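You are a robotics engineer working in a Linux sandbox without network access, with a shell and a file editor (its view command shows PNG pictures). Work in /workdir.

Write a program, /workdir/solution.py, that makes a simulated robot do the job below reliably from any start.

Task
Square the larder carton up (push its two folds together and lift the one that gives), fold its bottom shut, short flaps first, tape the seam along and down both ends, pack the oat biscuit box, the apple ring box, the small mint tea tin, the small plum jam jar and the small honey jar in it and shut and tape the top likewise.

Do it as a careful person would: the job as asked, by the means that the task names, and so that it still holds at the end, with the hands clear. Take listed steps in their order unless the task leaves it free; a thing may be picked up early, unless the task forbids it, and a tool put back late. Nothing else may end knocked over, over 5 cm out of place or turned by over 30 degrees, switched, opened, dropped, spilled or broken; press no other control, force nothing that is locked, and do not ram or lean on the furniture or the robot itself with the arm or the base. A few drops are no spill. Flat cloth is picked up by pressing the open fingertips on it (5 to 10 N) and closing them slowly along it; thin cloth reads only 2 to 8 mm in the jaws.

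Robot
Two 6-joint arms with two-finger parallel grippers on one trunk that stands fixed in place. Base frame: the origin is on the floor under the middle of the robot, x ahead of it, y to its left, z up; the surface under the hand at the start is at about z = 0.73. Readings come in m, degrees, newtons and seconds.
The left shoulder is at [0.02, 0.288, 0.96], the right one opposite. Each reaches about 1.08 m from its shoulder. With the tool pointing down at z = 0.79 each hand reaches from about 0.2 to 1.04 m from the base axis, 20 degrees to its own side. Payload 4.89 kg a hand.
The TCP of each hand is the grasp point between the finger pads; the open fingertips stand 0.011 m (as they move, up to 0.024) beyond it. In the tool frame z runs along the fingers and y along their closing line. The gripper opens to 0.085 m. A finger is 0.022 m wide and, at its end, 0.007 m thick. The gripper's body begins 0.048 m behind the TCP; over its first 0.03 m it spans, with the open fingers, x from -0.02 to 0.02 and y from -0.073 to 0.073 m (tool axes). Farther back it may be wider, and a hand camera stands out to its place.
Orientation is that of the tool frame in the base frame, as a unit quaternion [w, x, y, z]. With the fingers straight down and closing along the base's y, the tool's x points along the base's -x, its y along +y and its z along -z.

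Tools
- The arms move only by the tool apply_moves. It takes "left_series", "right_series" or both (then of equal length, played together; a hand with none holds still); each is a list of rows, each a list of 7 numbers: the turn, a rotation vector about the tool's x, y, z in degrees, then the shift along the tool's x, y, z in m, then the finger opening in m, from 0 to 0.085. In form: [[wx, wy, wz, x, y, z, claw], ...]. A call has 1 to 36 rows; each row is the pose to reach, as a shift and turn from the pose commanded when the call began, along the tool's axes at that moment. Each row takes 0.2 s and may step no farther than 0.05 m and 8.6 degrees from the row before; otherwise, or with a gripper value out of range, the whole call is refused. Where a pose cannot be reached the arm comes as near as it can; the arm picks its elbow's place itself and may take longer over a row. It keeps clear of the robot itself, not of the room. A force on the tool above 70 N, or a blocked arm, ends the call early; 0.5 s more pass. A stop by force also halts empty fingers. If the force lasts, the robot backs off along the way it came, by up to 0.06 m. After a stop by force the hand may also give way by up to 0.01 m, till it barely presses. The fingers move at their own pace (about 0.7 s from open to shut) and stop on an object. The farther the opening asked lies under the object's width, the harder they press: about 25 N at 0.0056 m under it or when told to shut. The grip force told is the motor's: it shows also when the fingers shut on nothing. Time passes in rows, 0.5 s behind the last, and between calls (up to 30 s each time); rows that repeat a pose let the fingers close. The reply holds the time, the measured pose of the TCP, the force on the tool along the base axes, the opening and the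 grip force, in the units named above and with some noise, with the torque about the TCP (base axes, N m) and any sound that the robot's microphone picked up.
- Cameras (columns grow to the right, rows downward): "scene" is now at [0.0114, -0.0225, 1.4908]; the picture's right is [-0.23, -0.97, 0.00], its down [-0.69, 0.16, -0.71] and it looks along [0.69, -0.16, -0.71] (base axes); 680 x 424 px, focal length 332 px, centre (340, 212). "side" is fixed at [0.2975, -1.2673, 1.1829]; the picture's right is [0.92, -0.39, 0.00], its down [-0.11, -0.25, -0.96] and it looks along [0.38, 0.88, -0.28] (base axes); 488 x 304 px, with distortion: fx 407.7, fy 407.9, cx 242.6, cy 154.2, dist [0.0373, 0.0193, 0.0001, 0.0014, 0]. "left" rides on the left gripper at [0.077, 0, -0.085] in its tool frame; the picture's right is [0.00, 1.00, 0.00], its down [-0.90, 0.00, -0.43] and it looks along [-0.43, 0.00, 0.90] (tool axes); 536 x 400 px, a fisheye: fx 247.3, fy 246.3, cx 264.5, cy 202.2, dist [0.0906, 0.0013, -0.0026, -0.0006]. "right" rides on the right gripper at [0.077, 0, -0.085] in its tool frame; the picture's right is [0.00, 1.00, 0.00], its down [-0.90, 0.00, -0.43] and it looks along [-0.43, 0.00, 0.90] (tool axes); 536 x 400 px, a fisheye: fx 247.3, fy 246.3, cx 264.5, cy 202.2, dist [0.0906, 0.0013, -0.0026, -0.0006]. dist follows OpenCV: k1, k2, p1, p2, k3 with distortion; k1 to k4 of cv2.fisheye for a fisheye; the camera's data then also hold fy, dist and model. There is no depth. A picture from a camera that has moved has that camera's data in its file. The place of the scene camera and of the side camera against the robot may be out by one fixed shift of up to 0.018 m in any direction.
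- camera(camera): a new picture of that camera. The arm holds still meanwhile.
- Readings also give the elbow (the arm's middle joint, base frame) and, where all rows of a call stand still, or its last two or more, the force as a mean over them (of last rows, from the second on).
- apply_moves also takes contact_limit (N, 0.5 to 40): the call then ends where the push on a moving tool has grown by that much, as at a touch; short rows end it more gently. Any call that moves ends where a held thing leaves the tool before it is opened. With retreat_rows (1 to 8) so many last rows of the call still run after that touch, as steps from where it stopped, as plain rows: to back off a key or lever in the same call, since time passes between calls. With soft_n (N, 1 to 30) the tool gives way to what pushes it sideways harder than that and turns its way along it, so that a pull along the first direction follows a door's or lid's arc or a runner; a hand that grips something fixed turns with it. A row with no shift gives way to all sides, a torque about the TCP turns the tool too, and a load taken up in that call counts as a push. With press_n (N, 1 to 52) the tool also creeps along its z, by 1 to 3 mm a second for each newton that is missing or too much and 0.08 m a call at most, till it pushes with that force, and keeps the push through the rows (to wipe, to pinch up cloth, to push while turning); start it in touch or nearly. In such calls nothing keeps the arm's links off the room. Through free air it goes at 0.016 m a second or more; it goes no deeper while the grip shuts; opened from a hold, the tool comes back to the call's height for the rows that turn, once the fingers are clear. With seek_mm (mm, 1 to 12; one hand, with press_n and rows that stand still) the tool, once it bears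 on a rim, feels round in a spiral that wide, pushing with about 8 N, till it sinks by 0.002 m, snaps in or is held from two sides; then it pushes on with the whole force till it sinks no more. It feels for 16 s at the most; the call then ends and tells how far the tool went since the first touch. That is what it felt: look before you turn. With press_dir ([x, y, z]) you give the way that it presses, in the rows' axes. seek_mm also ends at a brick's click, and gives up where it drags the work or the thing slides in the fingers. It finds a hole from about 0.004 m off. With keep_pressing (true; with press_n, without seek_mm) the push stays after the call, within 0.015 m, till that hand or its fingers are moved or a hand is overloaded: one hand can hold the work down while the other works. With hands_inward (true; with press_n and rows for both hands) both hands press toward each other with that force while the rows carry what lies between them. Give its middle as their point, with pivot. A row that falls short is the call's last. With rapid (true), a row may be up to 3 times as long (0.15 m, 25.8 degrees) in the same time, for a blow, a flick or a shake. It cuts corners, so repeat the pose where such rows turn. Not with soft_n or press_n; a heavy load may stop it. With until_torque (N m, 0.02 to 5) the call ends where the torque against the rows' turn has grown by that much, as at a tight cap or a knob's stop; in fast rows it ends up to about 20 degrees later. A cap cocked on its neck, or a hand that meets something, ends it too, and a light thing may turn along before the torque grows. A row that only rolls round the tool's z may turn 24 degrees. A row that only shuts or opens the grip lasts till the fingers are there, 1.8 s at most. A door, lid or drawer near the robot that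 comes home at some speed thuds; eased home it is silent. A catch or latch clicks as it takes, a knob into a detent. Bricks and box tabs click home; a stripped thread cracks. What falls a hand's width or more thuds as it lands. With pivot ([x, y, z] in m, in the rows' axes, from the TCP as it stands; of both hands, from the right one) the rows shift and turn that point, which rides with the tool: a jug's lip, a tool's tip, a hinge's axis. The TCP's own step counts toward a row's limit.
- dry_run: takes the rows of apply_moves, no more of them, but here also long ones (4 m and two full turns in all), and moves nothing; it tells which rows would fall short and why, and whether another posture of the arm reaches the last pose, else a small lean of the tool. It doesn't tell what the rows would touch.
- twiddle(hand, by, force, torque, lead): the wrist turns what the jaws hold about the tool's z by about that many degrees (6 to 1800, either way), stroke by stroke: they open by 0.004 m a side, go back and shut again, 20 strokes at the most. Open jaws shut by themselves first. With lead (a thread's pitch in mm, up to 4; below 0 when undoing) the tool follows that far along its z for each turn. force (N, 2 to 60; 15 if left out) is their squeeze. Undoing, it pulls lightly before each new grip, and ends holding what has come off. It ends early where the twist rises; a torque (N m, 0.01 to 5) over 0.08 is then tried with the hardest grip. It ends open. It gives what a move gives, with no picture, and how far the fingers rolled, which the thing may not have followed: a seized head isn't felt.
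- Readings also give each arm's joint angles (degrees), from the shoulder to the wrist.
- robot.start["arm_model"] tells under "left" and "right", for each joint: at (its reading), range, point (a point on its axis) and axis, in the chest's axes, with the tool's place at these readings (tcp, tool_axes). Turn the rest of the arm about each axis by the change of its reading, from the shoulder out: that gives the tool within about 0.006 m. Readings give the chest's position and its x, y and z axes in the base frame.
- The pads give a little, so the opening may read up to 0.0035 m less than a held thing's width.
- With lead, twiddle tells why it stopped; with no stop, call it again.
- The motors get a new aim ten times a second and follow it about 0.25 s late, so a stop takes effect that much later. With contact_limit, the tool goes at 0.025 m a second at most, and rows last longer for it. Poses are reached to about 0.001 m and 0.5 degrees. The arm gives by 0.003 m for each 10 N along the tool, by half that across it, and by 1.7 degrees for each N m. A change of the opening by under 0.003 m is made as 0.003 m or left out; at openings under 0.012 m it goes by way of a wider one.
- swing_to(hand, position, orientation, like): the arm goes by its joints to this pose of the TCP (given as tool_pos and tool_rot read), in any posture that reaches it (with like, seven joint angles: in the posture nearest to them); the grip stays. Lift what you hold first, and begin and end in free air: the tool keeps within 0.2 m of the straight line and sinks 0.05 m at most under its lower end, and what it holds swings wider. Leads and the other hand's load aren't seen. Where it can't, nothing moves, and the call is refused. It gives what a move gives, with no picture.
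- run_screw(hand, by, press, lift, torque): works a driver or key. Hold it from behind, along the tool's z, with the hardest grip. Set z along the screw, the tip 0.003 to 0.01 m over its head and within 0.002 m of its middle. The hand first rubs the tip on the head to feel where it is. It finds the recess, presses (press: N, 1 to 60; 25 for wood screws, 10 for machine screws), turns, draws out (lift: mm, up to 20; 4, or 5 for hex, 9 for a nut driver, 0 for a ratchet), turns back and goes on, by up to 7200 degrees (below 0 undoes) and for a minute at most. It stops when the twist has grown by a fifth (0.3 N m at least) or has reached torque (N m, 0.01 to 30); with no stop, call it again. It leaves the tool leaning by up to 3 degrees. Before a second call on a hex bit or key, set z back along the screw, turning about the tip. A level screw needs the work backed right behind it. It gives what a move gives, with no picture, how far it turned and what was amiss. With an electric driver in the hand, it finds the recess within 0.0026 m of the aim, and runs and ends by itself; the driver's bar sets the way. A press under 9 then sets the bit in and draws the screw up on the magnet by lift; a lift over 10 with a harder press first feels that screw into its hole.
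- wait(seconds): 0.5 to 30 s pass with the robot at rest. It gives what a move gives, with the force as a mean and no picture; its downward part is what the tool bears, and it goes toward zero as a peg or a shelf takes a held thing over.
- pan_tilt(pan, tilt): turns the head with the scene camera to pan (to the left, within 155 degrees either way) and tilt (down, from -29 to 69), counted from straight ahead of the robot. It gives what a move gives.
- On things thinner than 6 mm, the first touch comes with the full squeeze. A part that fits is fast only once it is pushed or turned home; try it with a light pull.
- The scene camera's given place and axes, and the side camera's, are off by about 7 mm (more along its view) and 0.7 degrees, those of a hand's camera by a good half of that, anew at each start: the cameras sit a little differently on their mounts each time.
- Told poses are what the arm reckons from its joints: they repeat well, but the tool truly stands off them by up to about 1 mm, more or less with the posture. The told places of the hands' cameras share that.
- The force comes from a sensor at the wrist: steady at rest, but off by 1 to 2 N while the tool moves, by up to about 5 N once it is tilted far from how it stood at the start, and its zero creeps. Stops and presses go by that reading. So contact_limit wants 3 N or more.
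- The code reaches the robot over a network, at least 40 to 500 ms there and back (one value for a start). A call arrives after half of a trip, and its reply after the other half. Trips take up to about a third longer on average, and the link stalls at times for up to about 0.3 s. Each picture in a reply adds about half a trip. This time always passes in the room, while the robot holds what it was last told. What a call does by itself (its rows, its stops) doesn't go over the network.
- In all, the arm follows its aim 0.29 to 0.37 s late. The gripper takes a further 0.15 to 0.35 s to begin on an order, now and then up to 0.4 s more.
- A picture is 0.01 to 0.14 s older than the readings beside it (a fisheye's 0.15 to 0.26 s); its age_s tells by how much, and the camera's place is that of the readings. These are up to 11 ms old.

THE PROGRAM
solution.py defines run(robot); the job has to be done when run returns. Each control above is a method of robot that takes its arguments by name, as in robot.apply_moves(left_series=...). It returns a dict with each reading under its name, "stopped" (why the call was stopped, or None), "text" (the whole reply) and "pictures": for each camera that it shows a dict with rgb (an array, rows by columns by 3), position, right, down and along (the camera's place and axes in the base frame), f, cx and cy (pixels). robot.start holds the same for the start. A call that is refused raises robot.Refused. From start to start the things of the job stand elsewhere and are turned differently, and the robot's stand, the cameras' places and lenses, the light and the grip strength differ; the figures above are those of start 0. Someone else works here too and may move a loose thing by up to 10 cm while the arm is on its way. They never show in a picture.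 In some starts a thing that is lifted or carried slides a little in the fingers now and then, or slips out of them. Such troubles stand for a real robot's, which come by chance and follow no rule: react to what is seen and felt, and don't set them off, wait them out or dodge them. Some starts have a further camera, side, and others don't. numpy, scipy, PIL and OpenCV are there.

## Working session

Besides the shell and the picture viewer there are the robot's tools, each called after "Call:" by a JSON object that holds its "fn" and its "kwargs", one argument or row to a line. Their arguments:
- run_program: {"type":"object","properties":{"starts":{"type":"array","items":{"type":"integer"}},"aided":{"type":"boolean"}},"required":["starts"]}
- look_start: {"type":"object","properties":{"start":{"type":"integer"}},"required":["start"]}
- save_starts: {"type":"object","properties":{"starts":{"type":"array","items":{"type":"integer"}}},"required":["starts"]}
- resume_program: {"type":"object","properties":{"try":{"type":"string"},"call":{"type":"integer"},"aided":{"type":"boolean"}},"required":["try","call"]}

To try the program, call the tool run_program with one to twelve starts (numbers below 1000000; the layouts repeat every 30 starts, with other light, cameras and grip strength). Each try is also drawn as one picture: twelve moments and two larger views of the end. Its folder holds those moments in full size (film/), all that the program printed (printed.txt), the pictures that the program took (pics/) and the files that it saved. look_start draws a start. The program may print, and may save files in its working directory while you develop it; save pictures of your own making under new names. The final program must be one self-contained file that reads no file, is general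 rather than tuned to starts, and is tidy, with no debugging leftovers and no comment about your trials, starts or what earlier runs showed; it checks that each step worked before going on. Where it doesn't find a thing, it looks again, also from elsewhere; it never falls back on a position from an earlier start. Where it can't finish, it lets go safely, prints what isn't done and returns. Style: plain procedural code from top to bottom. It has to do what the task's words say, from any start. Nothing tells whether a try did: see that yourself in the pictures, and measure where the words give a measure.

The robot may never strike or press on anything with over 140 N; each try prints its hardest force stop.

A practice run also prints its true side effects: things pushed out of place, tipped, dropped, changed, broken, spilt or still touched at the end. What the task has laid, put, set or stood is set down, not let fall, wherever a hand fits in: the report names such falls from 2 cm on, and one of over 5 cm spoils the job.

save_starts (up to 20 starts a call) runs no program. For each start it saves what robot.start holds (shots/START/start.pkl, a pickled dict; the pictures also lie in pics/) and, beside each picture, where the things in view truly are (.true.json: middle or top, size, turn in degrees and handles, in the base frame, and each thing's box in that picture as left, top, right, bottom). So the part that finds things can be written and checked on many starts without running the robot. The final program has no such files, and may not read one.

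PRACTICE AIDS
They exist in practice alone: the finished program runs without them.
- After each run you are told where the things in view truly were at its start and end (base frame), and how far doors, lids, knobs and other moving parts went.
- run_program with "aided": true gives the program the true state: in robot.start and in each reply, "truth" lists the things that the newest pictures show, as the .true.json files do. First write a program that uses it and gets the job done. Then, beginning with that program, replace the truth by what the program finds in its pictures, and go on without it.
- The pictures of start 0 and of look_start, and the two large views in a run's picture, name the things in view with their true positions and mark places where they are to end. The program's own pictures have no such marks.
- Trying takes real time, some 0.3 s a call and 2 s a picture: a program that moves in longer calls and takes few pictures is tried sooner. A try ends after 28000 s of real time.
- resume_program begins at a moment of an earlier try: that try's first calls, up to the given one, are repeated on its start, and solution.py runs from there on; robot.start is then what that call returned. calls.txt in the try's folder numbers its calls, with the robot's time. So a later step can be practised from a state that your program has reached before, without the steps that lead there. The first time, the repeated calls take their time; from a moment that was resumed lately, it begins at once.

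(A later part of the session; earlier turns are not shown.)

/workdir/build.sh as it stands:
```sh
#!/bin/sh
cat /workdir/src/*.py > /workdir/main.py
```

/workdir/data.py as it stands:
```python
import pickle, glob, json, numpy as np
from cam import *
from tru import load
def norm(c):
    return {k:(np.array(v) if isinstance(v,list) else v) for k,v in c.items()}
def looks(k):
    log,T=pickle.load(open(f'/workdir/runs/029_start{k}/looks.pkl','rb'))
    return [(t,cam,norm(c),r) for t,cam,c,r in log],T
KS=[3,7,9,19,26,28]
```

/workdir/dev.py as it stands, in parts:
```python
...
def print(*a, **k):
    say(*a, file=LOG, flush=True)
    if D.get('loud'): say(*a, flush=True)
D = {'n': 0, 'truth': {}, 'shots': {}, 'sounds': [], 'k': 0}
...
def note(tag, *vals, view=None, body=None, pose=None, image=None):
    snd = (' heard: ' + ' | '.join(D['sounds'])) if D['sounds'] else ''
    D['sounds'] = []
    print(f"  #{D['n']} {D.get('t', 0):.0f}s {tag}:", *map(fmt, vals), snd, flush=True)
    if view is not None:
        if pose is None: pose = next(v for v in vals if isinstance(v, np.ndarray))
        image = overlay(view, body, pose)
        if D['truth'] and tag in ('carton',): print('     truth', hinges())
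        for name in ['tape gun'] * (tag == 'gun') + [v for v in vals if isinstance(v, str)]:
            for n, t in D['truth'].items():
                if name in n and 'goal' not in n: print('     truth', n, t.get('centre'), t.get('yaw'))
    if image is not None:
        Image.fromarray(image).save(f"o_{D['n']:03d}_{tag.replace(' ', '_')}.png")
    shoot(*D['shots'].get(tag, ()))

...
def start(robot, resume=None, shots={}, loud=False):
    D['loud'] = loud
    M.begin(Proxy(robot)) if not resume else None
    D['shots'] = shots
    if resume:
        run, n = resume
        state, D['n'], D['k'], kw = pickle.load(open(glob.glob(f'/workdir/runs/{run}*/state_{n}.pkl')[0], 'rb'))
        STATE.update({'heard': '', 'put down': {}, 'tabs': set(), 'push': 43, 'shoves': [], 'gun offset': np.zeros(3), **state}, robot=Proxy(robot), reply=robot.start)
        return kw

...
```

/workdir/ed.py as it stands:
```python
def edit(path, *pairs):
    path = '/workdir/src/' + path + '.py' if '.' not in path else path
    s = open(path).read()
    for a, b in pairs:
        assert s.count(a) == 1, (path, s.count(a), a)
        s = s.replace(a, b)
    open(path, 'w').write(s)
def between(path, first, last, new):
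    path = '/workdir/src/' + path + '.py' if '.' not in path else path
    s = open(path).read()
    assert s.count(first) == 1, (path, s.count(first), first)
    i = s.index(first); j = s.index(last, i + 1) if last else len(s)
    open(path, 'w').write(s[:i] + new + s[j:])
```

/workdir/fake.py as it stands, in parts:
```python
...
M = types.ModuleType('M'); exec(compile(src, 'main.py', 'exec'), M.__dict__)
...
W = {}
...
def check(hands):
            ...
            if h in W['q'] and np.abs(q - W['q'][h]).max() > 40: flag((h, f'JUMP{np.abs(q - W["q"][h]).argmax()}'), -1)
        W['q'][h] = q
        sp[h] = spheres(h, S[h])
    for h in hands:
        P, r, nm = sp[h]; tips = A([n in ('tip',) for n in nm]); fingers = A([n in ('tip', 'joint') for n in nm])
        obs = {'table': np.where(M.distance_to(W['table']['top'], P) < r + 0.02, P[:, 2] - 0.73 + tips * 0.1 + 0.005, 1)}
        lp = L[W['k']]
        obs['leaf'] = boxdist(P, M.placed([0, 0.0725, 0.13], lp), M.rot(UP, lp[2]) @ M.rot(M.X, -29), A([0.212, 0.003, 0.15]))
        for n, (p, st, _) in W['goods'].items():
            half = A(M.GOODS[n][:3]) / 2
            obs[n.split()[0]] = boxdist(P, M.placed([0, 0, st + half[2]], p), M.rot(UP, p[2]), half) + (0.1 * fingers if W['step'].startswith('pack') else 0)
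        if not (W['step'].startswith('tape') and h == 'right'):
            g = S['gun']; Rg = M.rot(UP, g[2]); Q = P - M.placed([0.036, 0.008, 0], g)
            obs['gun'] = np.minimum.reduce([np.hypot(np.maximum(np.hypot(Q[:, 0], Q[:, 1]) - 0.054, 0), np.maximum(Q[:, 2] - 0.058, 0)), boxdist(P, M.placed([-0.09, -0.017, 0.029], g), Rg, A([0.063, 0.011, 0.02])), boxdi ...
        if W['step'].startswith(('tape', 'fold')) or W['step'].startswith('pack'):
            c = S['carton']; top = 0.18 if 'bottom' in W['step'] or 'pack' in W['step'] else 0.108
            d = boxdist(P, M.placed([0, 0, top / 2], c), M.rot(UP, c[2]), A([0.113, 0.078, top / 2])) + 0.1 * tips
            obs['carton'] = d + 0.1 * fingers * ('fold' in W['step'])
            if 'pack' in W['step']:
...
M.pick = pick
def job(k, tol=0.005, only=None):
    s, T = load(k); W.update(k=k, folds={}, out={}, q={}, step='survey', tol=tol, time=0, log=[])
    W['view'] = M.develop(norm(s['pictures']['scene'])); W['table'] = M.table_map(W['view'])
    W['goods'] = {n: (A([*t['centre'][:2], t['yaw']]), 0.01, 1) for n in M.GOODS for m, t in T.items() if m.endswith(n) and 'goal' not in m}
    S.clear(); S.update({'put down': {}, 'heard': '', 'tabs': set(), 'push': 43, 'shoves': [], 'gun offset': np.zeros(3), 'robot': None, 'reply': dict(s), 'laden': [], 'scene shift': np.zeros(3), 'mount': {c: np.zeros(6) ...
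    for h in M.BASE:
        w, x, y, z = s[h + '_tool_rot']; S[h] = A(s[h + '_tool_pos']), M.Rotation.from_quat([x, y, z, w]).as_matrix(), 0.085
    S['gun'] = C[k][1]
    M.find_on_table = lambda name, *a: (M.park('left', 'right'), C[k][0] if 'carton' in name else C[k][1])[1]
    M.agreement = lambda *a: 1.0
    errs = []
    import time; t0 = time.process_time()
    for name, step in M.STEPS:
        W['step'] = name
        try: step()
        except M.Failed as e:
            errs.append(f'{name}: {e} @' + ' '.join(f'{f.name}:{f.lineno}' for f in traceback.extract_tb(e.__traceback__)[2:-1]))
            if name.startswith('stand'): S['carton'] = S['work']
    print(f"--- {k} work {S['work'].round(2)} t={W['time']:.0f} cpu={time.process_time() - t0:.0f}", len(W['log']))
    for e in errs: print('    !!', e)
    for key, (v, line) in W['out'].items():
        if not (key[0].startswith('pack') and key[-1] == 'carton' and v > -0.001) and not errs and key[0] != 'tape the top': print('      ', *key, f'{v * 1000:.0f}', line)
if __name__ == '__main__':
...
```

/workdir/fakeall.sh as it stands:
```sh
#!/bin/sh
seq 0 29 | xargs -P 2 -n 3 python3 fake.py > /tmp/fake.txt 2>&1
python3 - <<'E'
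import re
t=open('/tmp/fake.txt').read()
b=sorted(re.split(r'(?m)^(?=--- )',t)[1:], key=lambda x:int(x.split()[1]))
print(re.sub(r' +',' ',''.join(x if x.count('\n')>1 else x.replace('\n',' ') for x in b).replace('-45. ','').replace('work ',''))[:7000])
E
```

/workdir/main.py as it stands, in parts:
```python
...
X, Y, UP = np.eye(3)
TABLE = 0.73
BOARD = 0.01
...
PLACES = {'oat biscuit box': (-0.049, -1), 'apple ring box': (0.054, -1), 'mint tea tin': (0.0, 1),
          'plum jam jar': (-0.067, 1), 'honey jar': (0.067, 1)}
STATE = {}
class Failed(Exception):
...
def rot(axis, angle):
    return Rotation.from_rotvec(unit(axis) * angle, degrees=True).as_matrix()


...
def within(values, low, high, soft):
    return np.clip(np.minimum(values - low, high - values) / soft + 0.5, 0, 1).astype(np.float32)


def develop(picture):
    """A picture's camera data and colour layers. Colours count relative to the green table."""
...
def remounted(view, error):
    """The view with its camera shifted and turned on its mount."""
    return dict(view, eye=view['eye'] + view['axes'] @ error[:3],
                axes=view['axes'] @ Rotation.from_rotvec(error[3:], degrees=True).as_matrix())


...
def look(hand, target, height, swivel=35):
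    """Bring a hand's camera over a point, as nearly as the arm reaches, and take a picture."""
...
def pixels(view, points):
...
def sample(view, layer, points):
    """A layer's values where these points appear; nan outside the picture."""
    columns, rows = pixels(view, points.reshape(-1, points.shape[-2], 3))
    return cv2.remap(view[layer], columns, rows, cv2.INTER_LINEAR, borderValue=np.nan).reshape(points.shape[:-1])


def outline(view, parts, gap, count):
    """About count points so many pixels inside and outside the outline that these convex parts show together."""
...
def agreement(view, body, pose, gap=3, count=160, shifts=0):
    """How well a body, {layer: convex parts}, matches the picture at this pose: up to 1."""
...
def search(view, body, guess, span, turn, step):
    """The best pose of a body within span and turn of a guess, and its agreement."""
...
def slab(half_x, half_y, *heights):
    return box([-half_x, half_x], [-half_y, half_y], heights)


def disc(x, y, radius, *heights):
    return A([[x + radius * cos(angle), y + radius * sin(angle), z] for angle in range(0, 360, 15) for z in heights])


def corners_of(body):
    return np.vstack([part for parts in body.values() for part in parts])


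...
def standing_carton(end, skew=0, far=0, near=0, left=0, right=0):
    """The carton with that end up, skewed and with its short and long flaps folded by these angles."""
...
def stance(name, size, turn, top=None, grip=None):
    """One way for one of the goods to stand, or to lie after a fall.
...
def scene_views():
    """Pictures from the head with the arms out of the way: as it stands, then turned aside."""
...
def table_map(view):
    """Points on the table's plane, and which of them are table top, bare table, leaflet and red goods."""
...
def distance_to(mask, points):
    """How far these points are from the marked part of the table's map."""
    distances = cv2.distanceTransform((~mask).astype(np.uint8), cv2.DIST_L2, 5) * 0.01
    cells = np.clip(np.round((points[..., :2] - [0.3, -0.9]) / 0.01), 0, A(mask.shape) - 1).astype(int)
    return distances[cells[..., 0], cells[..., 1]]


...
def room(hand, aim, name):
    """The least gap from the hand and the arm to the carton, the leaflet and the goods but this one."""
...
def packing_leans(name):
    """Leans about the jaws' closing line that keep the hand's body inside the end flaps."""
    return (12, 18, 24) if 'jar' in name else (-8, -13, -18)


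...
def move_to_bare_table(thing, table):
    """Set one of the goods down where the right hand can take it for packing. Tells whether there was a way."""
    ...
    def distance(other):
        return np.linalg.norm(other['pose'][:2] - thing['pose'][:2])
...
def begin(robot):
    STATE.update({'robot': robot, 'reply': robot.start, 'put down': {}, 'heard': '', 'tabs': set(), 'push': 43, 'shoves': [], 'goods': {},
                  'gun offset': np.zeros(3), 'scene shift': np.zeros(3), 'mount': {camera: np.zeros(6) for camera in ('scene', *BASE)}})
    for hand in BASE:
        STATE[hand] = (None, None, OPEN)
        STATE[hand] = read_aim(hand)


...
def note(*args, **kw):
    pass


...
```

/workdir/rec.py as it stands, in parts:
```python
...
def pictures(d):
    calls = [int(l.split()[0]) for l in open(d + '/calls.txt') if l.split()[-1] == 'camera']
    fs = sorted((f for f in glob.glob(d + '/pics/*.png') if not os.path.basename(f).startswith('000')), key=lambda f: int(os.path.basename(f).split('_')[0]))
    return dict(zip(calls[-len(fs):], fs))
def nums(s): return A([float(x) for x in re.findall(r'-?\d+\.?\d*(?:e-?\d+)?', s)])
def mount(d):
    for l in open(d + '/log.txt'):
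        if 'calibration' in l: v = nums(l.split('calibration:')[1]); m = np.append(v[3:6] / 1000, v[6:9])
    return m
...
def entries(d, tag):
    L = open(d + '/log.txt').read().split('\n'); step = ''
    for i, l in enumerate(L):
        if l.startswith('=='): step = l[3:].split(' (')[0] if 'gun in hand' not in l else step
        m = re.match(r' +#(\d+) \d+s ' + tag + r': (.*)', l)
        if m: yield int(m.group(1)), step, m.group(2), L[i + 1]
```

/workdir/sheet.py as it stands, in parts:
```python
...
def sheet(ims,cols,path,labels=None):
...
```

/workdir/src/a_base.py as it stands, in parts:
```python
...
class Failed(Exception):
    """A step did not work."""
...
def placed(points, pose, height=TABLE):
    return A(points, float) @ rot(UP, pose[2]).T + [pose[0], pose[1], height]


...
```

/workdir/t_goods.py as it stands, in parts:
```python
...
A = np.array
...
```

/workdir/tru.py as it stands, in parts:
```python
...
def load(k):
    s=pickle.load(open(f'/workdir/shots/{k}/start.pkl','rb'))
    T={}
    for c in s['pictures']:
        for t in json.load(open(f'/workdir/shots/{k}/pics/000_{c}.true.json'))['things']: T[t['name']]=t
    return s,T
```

View /tmp/v.png

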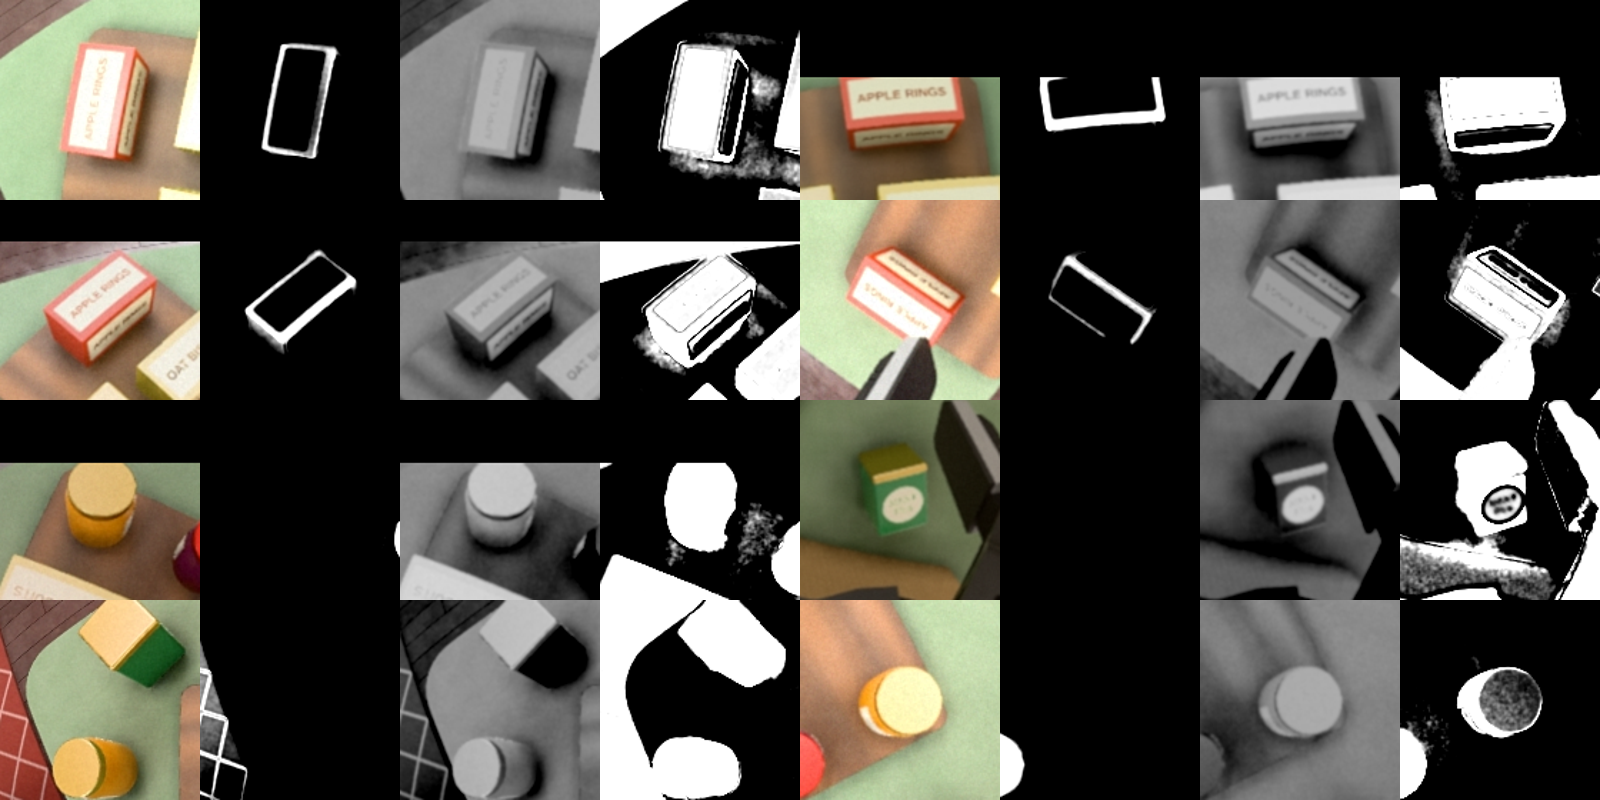

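```bash
cd /workdir; python - <<'E'
from ed import edit, between
edit('b_sight', ("""    wood = within(""", """    scarlet = within(red + blue, 0.6, 9, 0.2) * within(light + red, 0.1, 9, 0.2)
    wood = within("""), ("""        'red': within(red + blue, 0.6, 9, 0.2) * within(light + red, 0.1, 9, 0.2),
""", """        'red': scarlet,
        'label': within(red + blue, -9, 0.6, 0.2),
"""))
between('b_sight', "def stance(", None, '''def stance(name, size, turn, top=None, grip=None):
    """One way for one of the goods to stand, or to lie after a fall.

    It has a size, a turn either way that covers all its yaws, looks to know it by, and a place for the fingertips.
    """
    length, width, height = size
    if 'jar' not in name:
        body = slab(length / 2, width / 2, 0, height)
    elif top:
        body = np.vstack([disc(0, 0, width / 2, 0, 0.045), disc(0, 0, 0.0235, height)])
    else:
        body = disc(0, 0, 0.025, -length / 2, length / 2) @ rot(Y, 90) + height / 2 * UP
    return {'name': name, 'size': A(size), 'turn': turn, 'looks': [top] * bool(top) + [{'goods': [body]}],
            'grip': grip or height - 0.018, 'aside': 0.022 if top else 0.036}


UPRIGHT = [
    stance('oat biscuit box', (0.095, 0.05, 0.042), 90, {'bright': [slab(0.0475, 0.025, 0.042)]}),
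    stance('apple ring box', (0.085, 0.045, 0.05), 90, {'red': [slab(0.0425, 0.0225, 0.05)], 'label': [slab(0.0375, 0.0168, 0.05)]}),
    stance('mint tea tin', (0.051, 0.051, 0.068), 45, {'bright': [slab(0.0241, 0.0241, 0.068)]}),
    stance('plum jam jar', (0.052, 0.052, 0.062), 0, {'red': [disc(0, 0, 0.0235, 0.062)]}),
    stance('honey jar', (0.052, 0.052, 0.062), 0, {'bright': [disc(0, 0, 0.0235, 0.062)]}),
]
FALLEN = [
    stance('oat biscuit box', (0.095, 0.042, 0.05), 90, {'bright': [slab(0.0475, 0.021, 0.05)]}),
    stance('apple ring box', (0.085, 0.05, 0.045), 90, {'red': [slab(0.0425, 0.025, 0.045)], 'label': [slab(0.0375, 0.0193, 0.045)]}),
    stance('mint tea tin', (0.068, 0.051, 0.051), 90),
    stance('plum jam jar', (0.062, 0.052, 0.052), 90, grip=0.019),
    stance('honey jar', (0.062, 0.052, 0.052), 90, grip=0.019),
]


def on_stand(looks, stand):
    return {layer: [part + stand * UP for part in parts] for layer, parts in looks.items()}


def match(view, thing, looks, near, span, turn):
    """The thing where these looks fit best: with its pose, the height of what it stands on, and the agreement."""
    pose, _ = search(view, on_stand(looks, BOARD / 2), near, span, turn, 0.004)
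    ring = placed(disc(0, 0, thing['size'][0] / 2 + 0.012, 0), pose)
    stand = BOARD * (np.nansum(sample(view, 'table', ring)) < 0.55 * np.nansum(1 - sample(view, 'goods', ring)))
    pose, score = search(view, on_stand(looks, stand), pose, 0.008, min(turn, 4), 0.002)
    return dict(thing, pose=pose * [1, 1, turn > 0], stand=stand, score=score)


def blotted(view, points):
    """The view with the convex body of these points taken out of the goods' layers."""
    rim = cv2.convexHull(np.column_stack(pixels(view, outline(view, [points], 2, 40)[1])).astype(np.int32))
    return dict(view, **{layer: cv2.fillConvexPoly(view[layer].copy(), rim, float('nan')) for layer in ('red', 'label', 'bright', 'goods')})


def find_goods(view, names, near):
    """{name: thing}, the best matches first: of the upright tops, then, with those blotted out, of all stances and looks."""
    found = {}
    for least, stances, count in ((0.87, UPRIGHT, 1), (0.58, UPRIGHT + FALLEN, 2)):
        things = [match(view, way, looks, [*near[:2], 0], 0.22, way['turn'])
                  for way in stances if way['name'] in names and way['name'] not in found for looks in way['looks'][:count]]
        for thing in sorted(things, key=lambda thing: -thing['score']):
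            if thing['score'] > least and all(name != thing['name'] and apart(thing, other) > 0.04 for name, other in found.items()):
                found[thing['name']] = thing
                view = blotted(view, placed(corners_of(thing['looks'][0]), thing['pose'], TABLE + thing['stand']))
    return found


def apart(thing, other):
    return np.linalg.norm(thing['pose'][:2] - other['pose'][:2])


''')
between('f_pack', "def look_at_goods(", "def room(", '''def glance_at_goods(names, spot, swivel):
    """Look down on a spot and note which of these goods show there, outside the carton. Gives the first of them or None."""
    view = look('right', A([*spot[:2], TABLE + 0.06]), 0.26, swivel)
    seen = find_goods(blotted(view, placed(corners_of(standing_carton('top')), STATE['carton'])), names, spot)
    seen = {name: thing for name, thing in seen.items() if distance_to(STATE['table']['top'], thing['pose']) < 0.03}
    note('goods', {n: (t['pose'], t['stand'], t['size'][2], t['score']) for n, t in seen.items()})
    for name, thing in seen.items():
        if thing['score'] > 0.75 or name not in STATE['goods']:
            STATE['goods'][name], STATE['last seen'][name] = thing, thing['pose']
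    return seen.get(names[0])


def look_at_goods(names):
    """Find the first of these goods in the middle of a picture: where it last was, or else in widening rings."""
    last = STATE['last seen'][names[0]]
    rings = [last + radius * rot(UP, angle) @ X for radius in (0.17, 0.36) for angle in range(0, 360, 60)]
    for spot, swivel in [(last, 35), (last, -80)] + [(spot, 35) for spot in rings if distance_to(STATE['table']['top'], spot) < 0.02]:
        for _ in range(2):
            thing = glance_at_goods(names, spot, swivel)
            if thing is None:
                break
            if thing['score'] > 0.68 and apart(thing, {'pose': spot}) < 0.05:
                return thing
            spot = thing['pose']
    raise Failed(f'the {names[0]} is not to be seen')


''')
edit('f_pack', ("""    def distance(other):
        return np.linalg.norm(other['pose'][:2] - thing['pose'][:2])
    table = table_map(next(scene_views()))
    if not any(move_to_bare_table(other, table) for other in sorted(STATE['goods'].values(), key=distance) if distance(other) < 0.12):
""", """    table = table_map(next(scene_views()))
    others = [other for other in STATE['goods'].values() if other['name'] != thing['name'] and apart(thing, other) < 0.12]
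    if not any(move_to_bare_table(other, table) for other in [thing] + sorted(others, key=partial(apart, thing))):
"""), ("np.linalg.norm(seen['pose'][:2] - thing['pose'][:2]) > 0.02", "apart(seen, thing) > 0.02"))
E
./build.sh; sed -i 's/np.linalg.norm(o\[:2\] - t\[.pose.\]\[:2\]) > 0.003 or t\[.score.\] < 0.87/(np.linalg.norm(o[:2] - t["pose"][:2]) > 0.003 and o[0] < 1) or t["score"] < 0.8/' t_goods.py
cat > t_laid.py <<'E'
import pickle, numpy as np, main as M, time
for k in (2, 18, 19):
    log, m, c = pickle.load(open(f'runs/061_start{k}/laid.pkl', 'rb'))
    for i, (p, t) in enumerate(log):
        T = {n: x for n in M.PLACES for x in (t['things'] if isinstance(t, dict) else t) if x['name'].endswith(n) and 'goal' not in x['name']}
        v = M.remounted(M.develop(p), m); near = v['eye'] + v['axes'][:, 2] * 0.26
        t0 = time.process_time(); f = M.find_goods(v, list(M.PLACES), near)
        out = []
        for n in M.PLACES:
            x, g = T.get(n), f.get(n)
            if x and x['tilt'] > 45 and np.linalg.norm(np.subtract(x['centre'][:2], near[:2])) < 0.16 or g and (not x or np.linalg.norm(g['pose'][:2] - x['centre'][:2]) > 0.004):
                out.append(f"{n[:3]} " + ('MISSED' if not g else f"{'FALSE' if not x else np.round((g['pose'][:2] - x['centre'][:2]) * 1000)} yaw {g['pose'][2]:.0f}/{x and x['yaw']} h{g['size'][2]} s{g['stand']} {g['score']:.2f}"))
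        print(k, i, f'{time.process_time() - t0:.0f}s', ' | '.join(out), flush=True)
E
(OMP_NUM_THREADS=1 python t_laid.py > /tmp/laid.txt 2>&1 &) ; time OMP_NUM_THREADS=1 python t_goods.py 'runs/057_start*' 2>&1 | cut -c4-150 | grep -v -E 'start2[08].*honey'; cat /tmp/laid.txt
```

```text
_start11 #262 mint  old [0.723, 0.219, 16.6, 0.0, 0.7] new ([0.723, 0.219, 16.612], 0.0, 0.068, 0.7)
_start11 #262 plum  neither
_start11 #331 mint  old [0.722, 0.219, 16.7, 0.0, 0.63] new None
_start11 #331 plum  old None new ([0.722, 0.211, -0.0], 0.0, 0.062, 0.67)
_start11 #331 honey old [0.644, 0.142, -4.3, 0.0, 0.8] new ([0.644, 0.142, -0.0], 0.0, 0.062, 0.79)
_start21 #186 apple old [0.878, 0.362, 31.0, 0.01, 0.75] new ([0.878, 0.363, 31.058], 0.01, 0.05, 0.69)
_start21 #219 apple old [0.878, 0.362, 31.2, 0.01, 0.73] new ([0.878, 0.362, 31.042], 0.01, 0.05, 0.69)
_start23 #235 oat b old None new ([0.553, 0.133, 37.958], 0.0, 0.042, 0.6)
_start23 #238 oat b old [0.733, 0.299, -89.0, 0.01, 0.61] new None
_start23 #238 mint  old None new ([0.732, 0.273, -1.543], 0.01, 0.068, 0.97)
_start23 #251 oat b old None new ([0.568, 0.337, 45.165], 0.01, 0.05, 0.64)
_start23 #254 oat b old [0.732, 0.299, -89.5, 0.01, 0.63] new None
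_start23 #254 mint  old None new ([0.732, 0.273, -1.199], 0.01, 0.068, 0.97)
_start23 #267 oat b old None new ([0.552, 0.133, 37.094], 0.0, 0.042, 0.61)
_start23 #270 oat b old [0.733, 0.299, -89.0, 0.01, 0.61] new None
_start23 #270 mint  old None new ([0.732, 0.273, -1.373], 0.01, 0.068, 0.97)
_start3 #269 mint  old [0.95, -0.051, -8.0, 0.0, 0.79] new ([0.945, -0.061, -17.348], 0.0, 0.068, 0.76)
_start3 #285 mint  old [0.942, -0.058, -12.6, 0.0, 0.74] new ([0.94, -0.075, 74.874], 0.0, 0.051, 0.91)
_start3 #301 mint  old [0.942, -0.066, -11.5, 0.0, 0.75] new ([0.942, -0.066, -11.497], 0.0, 0.068, 0.75)
_start7 #280 apple neither
_start7 #298 apple neither
_start7 #301 apple old [0.848, 0.091, 0.973, 0.01, 0.75] new ([0.848, 0.092, 0.312], 0.01, 0.05, 0.7)
_start7 #312 apple neither
_start7 #315 apple old [0.848, 0.092, -0.168, 0.01, 0.59] new ([0.847, 0.091, 0.001], 0.01, 0.05, 0.63)
_start7 #326 apple neither
_start7 #329 apple old [0.848, 0.092, 0.389, 0.01, 0.61] new ([0.847, 0.091, -0.572], 0.01, 0.05, 0.62)
2 0 21s oat [ 2. -2.] yaw 30/30.0 h0.05 s0.0 1.00
2 1 16s oat [-0. -2.] yaw 31/30.0 h0.042 s0.0 0.94
2 2 14s 
2 3 17s hon [-322.  250.] yaw 0/29.0 h0.062 s0.0 0.76
2 4 24s min [-2.  4.] yaw 28/27.0 h0.068 s0.0 0.67
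2 5 25s oat [ -31. -137.] yaw -66/30.0 h0.05 s0.0 0.59 | min MISSED
2 6 21s oat [ 2. -2.] yaw 30/30.0 h0.05 s0.0 1.00 | min [-56. 192.] yaw -49/27.0 h0.068 s0.0 0.68
2 7 15s 
real	4m25.393s
user	5m20.778s
sys	0m31.709s
```

```bash
cd /workdir; cat > t_close.py <<'E'
import sys, glob, re, numpy as np, rec, main as M
from collections import defaultdict
S = defaultdict(list)
for d in sorted(glob.glob('runs/05[3457]_start*')):
    try: P = rec.pictures(d); m = rec.mount(d)
    except Exception: continue
    for n, step, text, nxt in rec.entries(d, 'close look'):
        name = text.split(' [')[0]; v = rec.nums(text); f = P[n]
        if v[6] < 0.55: continue
        way = next(w for w in M.UPRIGHT if w['name'] == name)
        view = rec.view(f, m if 'right' in f else np.zeros(6))
        ts = [M.match(view, way, looks, v[:3] + [0.008, -0.005, 2], 0.028, min(way['turn'], 8)) for looks in way['looks']]
        t = max(ts, key=lambda t: t['score'])
        err = np.linalg.norm(t['pose'][:2] - v[:2]) * 1000 if v[0] < 1 else 0
        S[name].append([ts[0]['score'], ts[1]['score'], np.linalg.norm(ts[0]['pose'][:2] - ts[1]['pose'][:2]) * 1000])
        if t['score'] < 0.78 or err > 3 or t['stand'] != v[7]: print(d[5:], n, f.split('_')[-1][:-4], name[:5], 'old', v[6], v[7], 'new', [round(float(x['score']), 2) for x in ts], t['stand'], f'err {err:.1f}')
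for n, s in S.items(): print(n, len(s), np.percentile(s, [0, 10, 50, 90], axis=0).round(2).T.tolist())
E
OMP_NUM_THREADS=1 python t_close.py; cat /tmp/laid.txt | tail -n +9
```

```text
2 8 20s 
2 9 16s Traceback (most recent call last):
  File "/workdir/t_close.py", line 16, in <module>
    if t['score'] < 0.78 or err > 3 or t['stand'] != v[7]: print(d[5:], n, f.split('_')[-1][:-4], name[:5], 'old', v[6], v[7], 'new', [round(float(x['score']), 2) for x in ts], t['stand'], f'err {err:.1f}')
                                                     ~^^^
IndexError: index 7 is out of bounds for axis 0 with size 7
```

```bash
cd /workdir; sed -i "s/05\[3457\]_start/05[57]_start/; s/v = rec.nums(text);/v = rec.nums(text.split('heard')[0]);/" t_close.py; OMP_NUM_THREADS=1 python t_close.py; sleep 240; cat /tmp/laid.txt | tail -n +9
```

```text
055_start22 215 left apple old 0.765 0.01 new [0.76, 0.64] 0.01 err 1.1
055_start26 235 left mint  old 0.6337 0.01 new [0.64, 0.47] 0.01 err 0.0
055_start26 302 left honey old 0.9168 0.0 new [0.86, 0.69] 0.01 err 3.5
057_start11 197 left mint  old 1.0 0.01 new [0.88, 0.34] 0.0 err 4.8
057_start20 266 right mint  old 0.972 0.01 new [1.0, 0.91] 0.0 err 3.5
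057_start3 189 left oat b old 0.8411 0.01 new [0.82, 0.48] 0.01 err 8.6
057_start3 272 right mint  old 0.6107 0.0 new [0.61, 0.61] 0.0 err 0.1
057_start3 288 right mint  old 0.6737 0.0 new [0.67, 0.56] 0.0 err 0.1
057_start3 304 right mint  old 0.5815 0.0 new [0.58, 0.59] 0.0 err 1.6
057_start7 331 right apple old 0.5737 0.01 new [0.64, 0.75] 0.01 err 0.1
oat biscuit box 25 [[0.82, 0.86, 0.91, 1.0], [0.42, 0.53, 0.78, 0.98], [0.13, 0.22, 0.97, 3.85]]
apple ring box 24 [[0.64, 0.8, 0.87, 0.94], [0.53, 0.65, 0.84, 0.94], [0.26, 0.59, 1.42, 2.14]]
mint tea tin 27 [[0.58, 0.66, 1.0, 1.0], [0.34, 0.56, 0.73, 0.85], [0.21, 0.31, 1.39, 4.84]]
plum jam jar 23 [[0.99, 1.0, 1.0, 1.0], [0.54, 0.67, 0.78, 0.93], [0.5, 0.68, 1.47, 3.63]]
honey jar 30 [[0.74, 0.81, 0.95, 1.0], [0.3, 0.69, 0.9, 0.98], [0.12, 0.2, 0.78, 1.59]]
2 8 20s 
2 9 16s 
18 0 24s oat [1. 0.] yaw 71/71.0 h0.05 s0.0 1.00
18 1 13s oat [1. 0.] yaw 70/71.0 h0.042 s0.0 0.96 | hon [3. 3.] yaw 49/69.0 h0.052 s0.01 0.92
18 2 16s app [0. 1.] yaw 70/70.0 h0.05 s0.0 0.95 | hon [-451. -453.] yaw 0/69.0 h0.062 s0.01 0.71
18 3 23s oat [  79. -285.] yaw -46/71.0 h0.05 s0.01 0.80 | app [2. 2.] yaw 69/70.0 h0.05 s0.0 0.95
18 4 13s oat [ 0. -0.] yaw 70/71.0 h0.042 s0.0 0.93
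18 5 19s oat [2. 3.] yaw 70/71.0 h0.05 s0.0 0.95
18 6 20s oat [4. 2.] yaw 73/71.0 h0.042 s0.0 0.67
18 7 21s oat [3. 3.] yaw 70/71.0 h0.05 s0.0 0.86
18 8 20s oat [-21. -67.] yaw -89/71.0 h0.042 s0.0 0.68
18 9 18s oat [ 17. 299.] yaw -64/71.0 h0.042 s0.0 0.62
19 0 21s oat [ 1. -1.] yaw -10/-10.0 h0.05 s0.0 0.99 | app [-1.  2.] yaw -8/-8.0 h0.045 s0.0 0.70 | min [-206.  531.] yaw 28/-13.0 h0.068 s0.0 0.71
19 1 21s oat [-0. -2.] yaw -10/-10.0 h0.05 s0.0 0.99 | hon [-146. 1089.] yaw 0/-74.0 h0.062 s0.0 0.79
19 2 14s app [ 0. -0.] yaw -8/-8.0 h0.05 s0.0 0.91 | min [-268.  379.] yaw 33/-13.0 h0.068 s0.0 0.75 | hon [-130.  452.] yaw 0/-74.0 h0.062 s0.01 0.62
19 3 14s oat [-0.  1.] yaw -9/-10.0 h0.042 s0.0 0.76 | app [ 0. -0.] yaw -8/-8.0 h0.05 s0.0 0.91 | min [-152.  645.] yaw -46/-13.0 h0.068 s0.0 0.64
19 4 21s app [  16. -443.] yaw -15/-8.0 h0.045 s0.0 0.62 | min [  16. -230.] yaw 19/-13.0 h0.068 s0.0 0.80 | hon [-150.  261.] yaw 0/-74.0 h0.062 s0.01 0.65
```

```bash
cd /workdir; sleep 60; tail -5 /tmp/laid.txt; cat > t_false.py <<'E'
import pickle, numpy as np, main as M, sheet, cv2
from PIL import Image
ims = []
for k, i, xy in ((2, 3, (.592, .315)), (18, 2, (.41, -.35)), (18, 3, (.737, -.344)), (19, 0, (.474, .054)), (19, 1, (.55, .35)), (19, 2, (.412, -.098)), (19, 4, (.696, -.707)), (2, 6, (.662, -.24))):
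    log, m, c = pickle.load(open(f'runs/061_start{k}/laid.pkl', 'rb')); p = log[i][0]
    v = M.remounted(M.develop(p), m)
    c, r = (int(a[0]) for a in M.pixels(v, np.array([[*xy, 0.79]])))
    im = p['rgb'].copy(); cv2.circle(im, (c, r), 35, (255, 0, 255), 2)
    ims.append(Image.fromarray(im).resize((402, 300)))
sheet.sheet(ims, 4, '/tmp/v.png')
E
python t_false.py
```

```text
19 5 22s app [  16. -442.] yaw -14/-8.0 h0.045 s0.0 0.71 | min MISSED | plu [-0. -7.] yaw 0/-116.0 h0.062 s0.0 0.65
19 6 20s oat [ -47. -186.] yaw -7/-10.0 h0.042 s0.0 0.83 | app MISSED | min [-128.  437.] yaw 31/-13.0 h0.068 s0.01 0.81
19 7 20s oat [ 1. -2.] yaw -10/-10.0 h0.05 s0.0 1.00 | app [4. 2.] yaw -8/-8.0 h0.05 s0.0 0.81 | min [-85. 646.] yaw -47/-13.0 h0.068 s0.0 0.59
19 8 21s plu [ -27. -497.] yaw 15/-116.0 h0.052 s0.0 0.99 | hon MISSED
19 9 21s oat [-120. -643.] yaw -35/-10.0 h0.05 s0.0 0.74 | plu [ -29. -496.] yaw 15/-116.0 h0.052 s0.0 0.96 | hon MISSED
```

View /tmp/v.png

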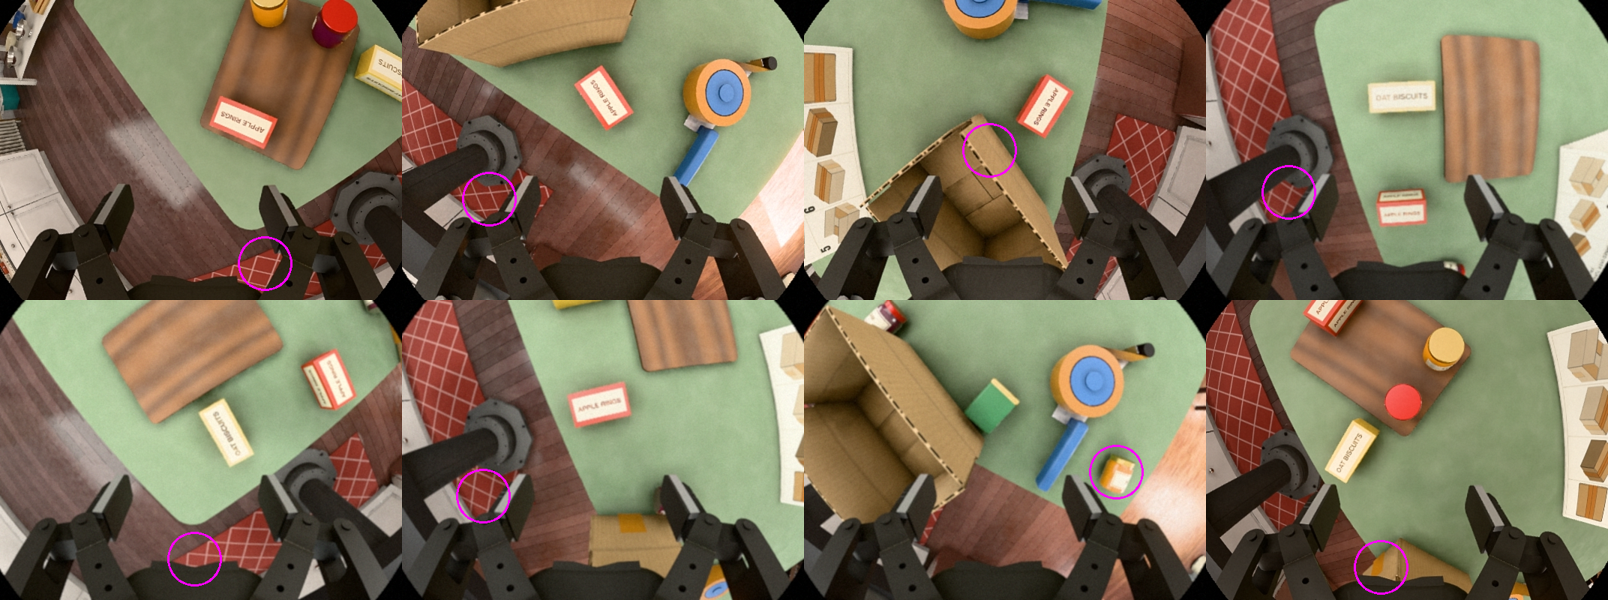

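```bash
cd /workdir; python - <<'E'
from ed import edit, between
edit('b_sight', ("""    pose, _ = search(view, on_stand(looks, BOARD / 2), near, span, turn, 0.004)
    ring = placed(disc(0, 0, thing['size'][0] / 2 + 0.012, 0), pose)
    stand = BOARD * (np.nansum(sample(view, 'table', ring)) < 0.55 * np.nansum(1 - sample(view, 'goods', ring)))
""", """    pose, _ = search(view, on_stand(looks, thing.get('stand', BOARD / 2)), near, span, turn, 0.004)
    ring = placed(disc(0, 0, thing['size'][0] / 2 + 0.012, 0), pose)
    stand = thing.get('stand', BOARD * (np.nansum(sample(view, 'table', ring)) < 0.55 * np.nansum(1 - sample(view, 'goods', ring))))
"""), ("""            if thing['score'] > least and all(name != thing['name'] and apart(thing, other) > 0.04 for name, other in found.items()):
""", """            taken = any(name == thing['name'] or apart(thing, other) < 0.04 for name, other in found.items())
            if thing['score'] > least and not taken and distance_to(STATE['table']['top'], thing['pose']) < 0.03:
"""))
edit('f_pack', ("""    seen = {name: thing for name, thing in seen.items() if distance_to(STATE['table']['top'], thing['pose']) < 0.03}
""", ""), ("thing['score'] > 0.68 and apart", "thing['score'] > 0.72 and apart"))
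s = open('fake.py').read()
s = s.replace("""        for n, (p, st, _) in W['goods'].items():
            half = A(M.GOODS[n][:3]) / 2
""", """        for n, t in W['goods'].items():
            p, st, half = t['pose'], t['stand'], t['size'] / 2
""")
i, j = s.index("def find_goods("), s.index("def job(")
s = s[:i] + '''M.find_goods = lambda view, names, near: {n: W['goods'][n] for n in names if n in W['goods']}
M.blotted = lambda view, points: view
M.match = lambda view, thing, *a: thing
pick0, let_go0 = M.pick, M.let_go
def pick(hand, thing, grip):
    W['goods'].pop(thing['name'], None); W['log'].append(f"{thing['name'][:3]}:{hand[0]}{grip}")
    return pick0(hand, thing, grip)
M.pick = pick
mv0 = M.move_to_bare_table
def mv(thing, table):
    ok = mv0(thing, table)
    if ok: W['goods'][thing['name']] = S['goods'][thing['name']]
    return ok
M.move_to_bare_table = mv
''' + s[j:]
s = s.replace("""{n: (A([*t['centre'][:2], t['yaw']]), 0.01, 1) for n in M.GOODS for m, t in T.items() if m.endswith(n) and 'goal' not in m}""",
  """{w['name']: dict(w, pose=A([*t['centre'][:2], t['yaw'] * (w['turn'] > 0)]), stand=0.01, score=1) for w in M.UPRIGHT for m, t in T.items() if m.endswith(w['name']) and 'goal' not in m}""")
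s = s.replace("'shoves': [],", "'shoves': [], 'goods': {},")
s = s.replace("len(W['log']))", "len(W['log']), *[l for l in W['log'] if '0.008' in l or re.search(r', -?20, ', l) or re.search(r', -?4[08], ', l)])")
open('fake.py', 'w').write(s)
s = open('dev.py').read()
s = s.replace("'shoves': [],", "'shoves': [], 'goods': {},")
s = s.replace("""    print(f"  #{D['n']} {D.get('t', 0):.0f}s {tag}:", *map""", """    if tag == 'arrived' and np.linalg.norm(vals[1]) < 2.5 and np.linalg.norm(vals[2]) < 0.6: D['sounds'] = [snd[8:]] if snd else []; return
    print(f"  #{D['n']} {D.get('t', 0):.0f}s {tag}:", *map""")
open('dev.py', 'w').write(s)
E
./build.sh; time OMP_NUM_THREADS=1 ./fakeall.sh
```

```text
--- 0 [ 0.73 -0.27 ] t=1194 cpu=7 6
 pack the apple ring box right joint carton -1 put_in_carton:1314
 pack the apple ring box right w3 carton -3 put_in_carton:1308
 pack the mint tea tin right joint carton -2 put_in_carton:1305
 pack the plum jam jar right joint carton -1 put_in_carton:1305
 pack the honey jar right joint carton -1 put_in_carton:1305
--- 1 [ 0.82 -0.21 ] t=1328 cpu=9 9
 pack the apple ring box right joint carton -1 put_in_carton:1314
 pack the apple ring box right w3 carton -3 put_in_carton:1308
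 pack the mint tea tin right joint carton -1 put_in_carton:1305
 pack the plum jam jar right joint carton -1 put_in_carton:1305
 pack the honey jar right joint carton -1 put_in_carton:1305
--- 2 [ 0.79 -0.18 ] t=1220 cpu=8 7
 pack the apple ring box right joint carton -1 put_in_carton:1314
 pack the apple ring box right w3 carton -3 put_in_carton:1308
 pack the mint tea tin right joint carton -1 put_in_carton:1305
 pack the plum jam jar right joint carton -1 put_in_carton:1305
--- 3 [ 0.85 -0.18 ] t=1359 cpu=10 10
 pack the apple ring box right LIMIT2 -5 put_in_carton:1305
 pack the apple ring box right joint carton -1 put_in_carton:1314
 pack the apple ring box right w3 carton -3 put_in_carton:1308
 pack the apple ring box right FAR -1000 put_in_carton:1314
 pack the mint tea tin right joint carton -1 put_in_carton:1305
 pack the plum jam jar right joint carton -1 put_in_carton:1305
 pack the honey jar right joint carton -1 put_in_carton:1305
--- 4 [ 0.64 -0.19 ] t=1233 cpu=8 7
 pack the apple ring box right joint carton -1 put_in_carton:1314
 pack the apple ring box right w3 carton -3 put_in_carton:1308
 pack the mint tea tin right joint carton -1 put_in_carton:1305
 pack the plum jam jar right joint carton -1 put_in_carton:1305
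 pack the honey jar right joint carton -1 put_in_carton:1305
--- 5 [ 0.78 -0.28 ] t=1285 cpu=8 8
 pack the oat biscuit box right joint carton -2 put_in_carton:1305
 pack the oat biscuit box right w3 carton -27 put_in_carton:1308
 pack the apple ring box right joint carton -1 put_in_carton:1314
 pack the apple ring box right w3 carton -3 put_in_carton:1308
 pack the mint tea tin right joint carton -1 put_in_carton:1305
 pack the plum jam jar right joint carton -1 put_in_carton:1305
 pack the honey jar right joint carton -1 put_in_carton:1305
--- 6 [ 0.74 -0.17 ] t=1355 cpu=9 10
 pack the apple ring box right joint carton -1 put_in_carton:1314
 pack the apple ring box right w3 carton -3 put_in_carton:1308
 pack the mint tea tin right joint carton -1 put_in_carton:1305
 pack the plum jam jar right joint carton -1 put_in_carton:1305
 pack the honey jar right joint carton -1 put_in_carton:1305
--- 7 [ 0.88 -0.35 ] t=1139 cpu=6 5
 square the carton up left knuckle plum 4 touch_down:638
 tape the bottom left joint carton -1 hold_beside_seam:1018
 pack the apple ring box right FAR -1000 put_in_carton:1304T
 pack the mint tea tin right joint carton -1 put_in_carton:1305
 pack the plum jam jar right joint carton -1 put_in_carton:1305
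 pack the honey jar right joint carton -1 put_in_carton:1305
--- 8 [ 0.77 -0.23 ] t=1269 cpu=8 8
 pack the apple ring box right joint carton -1 put_in_carton:1314
 pack the apple ring box right w3 carton -3 put_in_carton:1308
 pack the mint tea tin right joint carton -2 put_in_carton:1305
 pack the plum jam jar right joint carton -1 put_in_carton:1305
 pack the honey jar right joint carton -1 put_in_carton:1305
--- 9 [ 0.72 -0.19 ] t=1254 cpu=11 6
 pack the mint tea tin right joint carton -1 put_in_carton:1305
 pack the plum jam jar right joint carton -1 put_in_carton:1305
 pack the honey jar right joint carton -1 put_in_carton:1305
--- 10 [ 0.77 -0.27 ] t=1278 cpu=7 8
 pack the apple ring box right joint carton -1 put_in_carton:1314
 pack the apple ring box right w3 carton -3 put_in_carton:1308
 pack the mint tea tin right joint carton -1 put_in_carton:1305
 pack the plum jam jar right joint carton -1 put_in_carton:1305
 pack the honey jar right joint carton -1 put_in_carton:1305
--- 11 [ 0.74 -0.25 ] t=1127 cpu=6 5
 pack the apple ring box right joint carton -1 put_in_carton:1314
 pack the apple ring box right w3 carton -3 put_in_carton:1308
 pack the mint tea tin right joint carton -1 put_in_carton:1305
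 pack the plum jam jar right joint carton -1 put_in_carton:1305
 pack the honey jar right joint carton -1 put_in_carton:1305
--- 12 [ 0.74 -0.35 ] t=1139 cpu=6 5
 pack the apple ring box right joint carton -1 put_in_carton:1314
 pack the apple ring box right w3 carton -3 put_in_carton:1308
 pack the mint tea tin right joint carton -1 put_in_carton:1305
 pack the plum jam jar right joint carton -1 put_in_carton:1305
 pack the honey jar right joint carton -1 put_in_carton:1305
--- 13 [ 0.76 -0.19 ] t=1125 cpu=6 5
 pack the apple ring box right joint carton -1 put_in_carton:1314
 pack the apple ring box right w3 carton -3 put_in_carton:1308
 pack the mint tea tin right joint carton -1 put_in_carton:1305
 pack the plum jam jar right joint carton -1 put_in_carton:1305
 pack the honey jar right joint carton -1 put_in_carton:1305
--- 14 [ 0.77 -0.31 ] t=1232 cpu=7 7
 pack the apple ring box right joint carton -1 put_in_carton:1314
 pack the apple ring box right w3 carton -16 put_in_carton:1308
 pack the mint tea tin right joint carton -1 put_in_carton:1305
 pack the plum jam jar right joint carton -1 put_in_carton:1305
 pack the honey jar right joint carton -1 put_in_carton:1305
--- 15 [ 0.78 -0.25 ] t=1228 cpu=7 7
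 pack the apple ring box right joint carton -1 put_in_carton:1314
 pack the apple ring box right w3 carton -3 put_in_carton:1308
 pack the mint tea tin right joint carton -1 put_in_carton:1305
 pack the plum jam jar right joint carton -1 put_in_carton:1305
--- 16 [ 0.75 -0.22 ] t=1171 cpu=7 6
 square the carton up left knuckle plum 2 square_up:686
 pack the oat biscuit box right joint carton -1 put_in_carton:1305
 pack the oat biscuit box right w3 carton -14 put_in_carton:1308
 pack the apple ring box right joint carton -1 put_in_carton:1314
 pack the apple ring box right w3 carton -3 put_in_carton:1308
 pack the mint tea tin right joint carton -1 put_in_carton:1305
 pack the plum jam jar right joint carton -1 put_in_carton:1305
 pack the honey jar right joint carton -1 put_in_carton:1305
--- 17 [ 0.84 -0.24 ] t=1241 cpu=8 7
 pack the apple ring box right joint carton -1 put_in_carton:1314
 pack the apple ring box right w3 carton -16 put_in_carton:1308
 pack the mint tea tin right joint carton -1 put_in_carton:1305
 pack the plum jam jar right joint carton -1 put_in_carton:1305
 pack the honey jar right joint carton -1 put_in_carton:1305
--- 18 [ 0.75 -0.27 ] t=1133 cpu=6 5
 pack the apple ring box right joint carton -1 put_in_carton:1314
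 pack the apple ring box right w3 carton -3 put_in_carton:1308
 pack the mint tea tin right joint carton -1 put_in_carton:1305
 pack the plum jam jar right joint carton -1 put_in_carton:1305
 pack the honey jar right joint carton -1 put_in_carton:1305
--- 19 [ 0.74 -0.27 ]
real	2m3.082s
user	3m53.128s
sys	0m0.885s
```

```bash
cd /workdir; python - <<'E'
from ed import edit
edit('f_pack', ("if 'jar' in name else (-8", "if PLACES[name][0] else (-8"))
s = open('fake.py').read()
s = s.replace("v > -0.001)", "v > -0.0025)")
open('fake.py', 'w').write(s)
E
./build.sh; OMP_NUM_THREADS=1 ./fakeall.sh
```

```text
--- 0 [ 0.73 -0.27 ] t=1187 cpu=7 6 --- 1 [ 0.82 -0.21 ] t=1271 cpu=8 8 --- 2 [ 0.79 -0.18 ] t=1123 cpu=6 5 --- 3 [ 0.85 -0.18 ] t=1359 cpu=9 10 --- 4 [ 0.64 -0.19 ] t=1182 cpu=7 6 --- 5 [ 0.78 -0.28 ] t=1274 cpu=8 8 --- 6 [ 0.74 -0.17 ] t=1354 cpu=9 10 --- 7 [ 0.88 -0.35 ] t=1128 cpu=7 5
 square the carton up left knuckle plum 4 touch_down:638
 tape the bottom left joint carton -1 hold_beside_seam:1018
--- 8 [ 0.77 -0.23 ] t=1276 cpu=9 8 --- 9 [ 0.72 -0.19 ] t=1254 cpu=12 6 --- 10 [ 0.77 -0.27 ] t=1283 cpu=9 8 --- 11 [ 0.74 -0.25 ] t=1139 cpu=7 5 --- 12 [ 0.74 -0.35 ] t=1138 cpu=7 5 --- 13 [ 0.76 -0.19 ] t=1122 cpu=7 5 --- 14 [ 0.77 -0.31 ] t=1182 cpu=7 6 --- 15 [ 0.78 -0.25 ] t=1135 cpu=7 5 --- 16 [ 0.75 -0.22 ] t=1178 cpu=8 6
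 square the carton up left knuckle plum 2 square_up:686
--- 17 [ 0.84 -0.24 ] t=1234 cpu=9 7 --- 18 [ 0.75 -0.27 ] t=1134 cpu=7 5 --- 19 [ 0.74 -0.27 ] t=1232 cpu=8 7 --- 20 [ 0.8 -0.28 ] t=1359 cpu=10 9
 square the carton up right joint gun 4 touch_down:638
--- 21 [ 0.84 -0.17 ] t=1364 cpu=11 10 --- 22 [ 0.84 -0.24 ] t=1253 cpu=8 7 --- 23 [ 0.78 -0.14 ] t=1257 cpu=8 8
 square the carton up left knuckle plum 3 square_up:683
 square the carton up left knuckle honey 3 square_up:686
--- 24 [ 0.78 -0.3 ] t=1136 cpu=7 5 --- 25 [ 0.68 -0.26 ] t=1171 cpu=8 6 --- 26 [ 0.9 -0.3 ] t=1293 cpu=9 8 min:l(0, 40, 0, 0.02)
 tape the bottom left joint carton -1 hold_beside_seam:1018
--- 27 [ 0.78 -0.21 ] t=1216 cpu=8 7 --- 28 [ 0.73 -0.25 ] t=1127 cpu=8 5 --- 29 [ 0.79 -0.18 ] t=1197 cpu=8 6 
```

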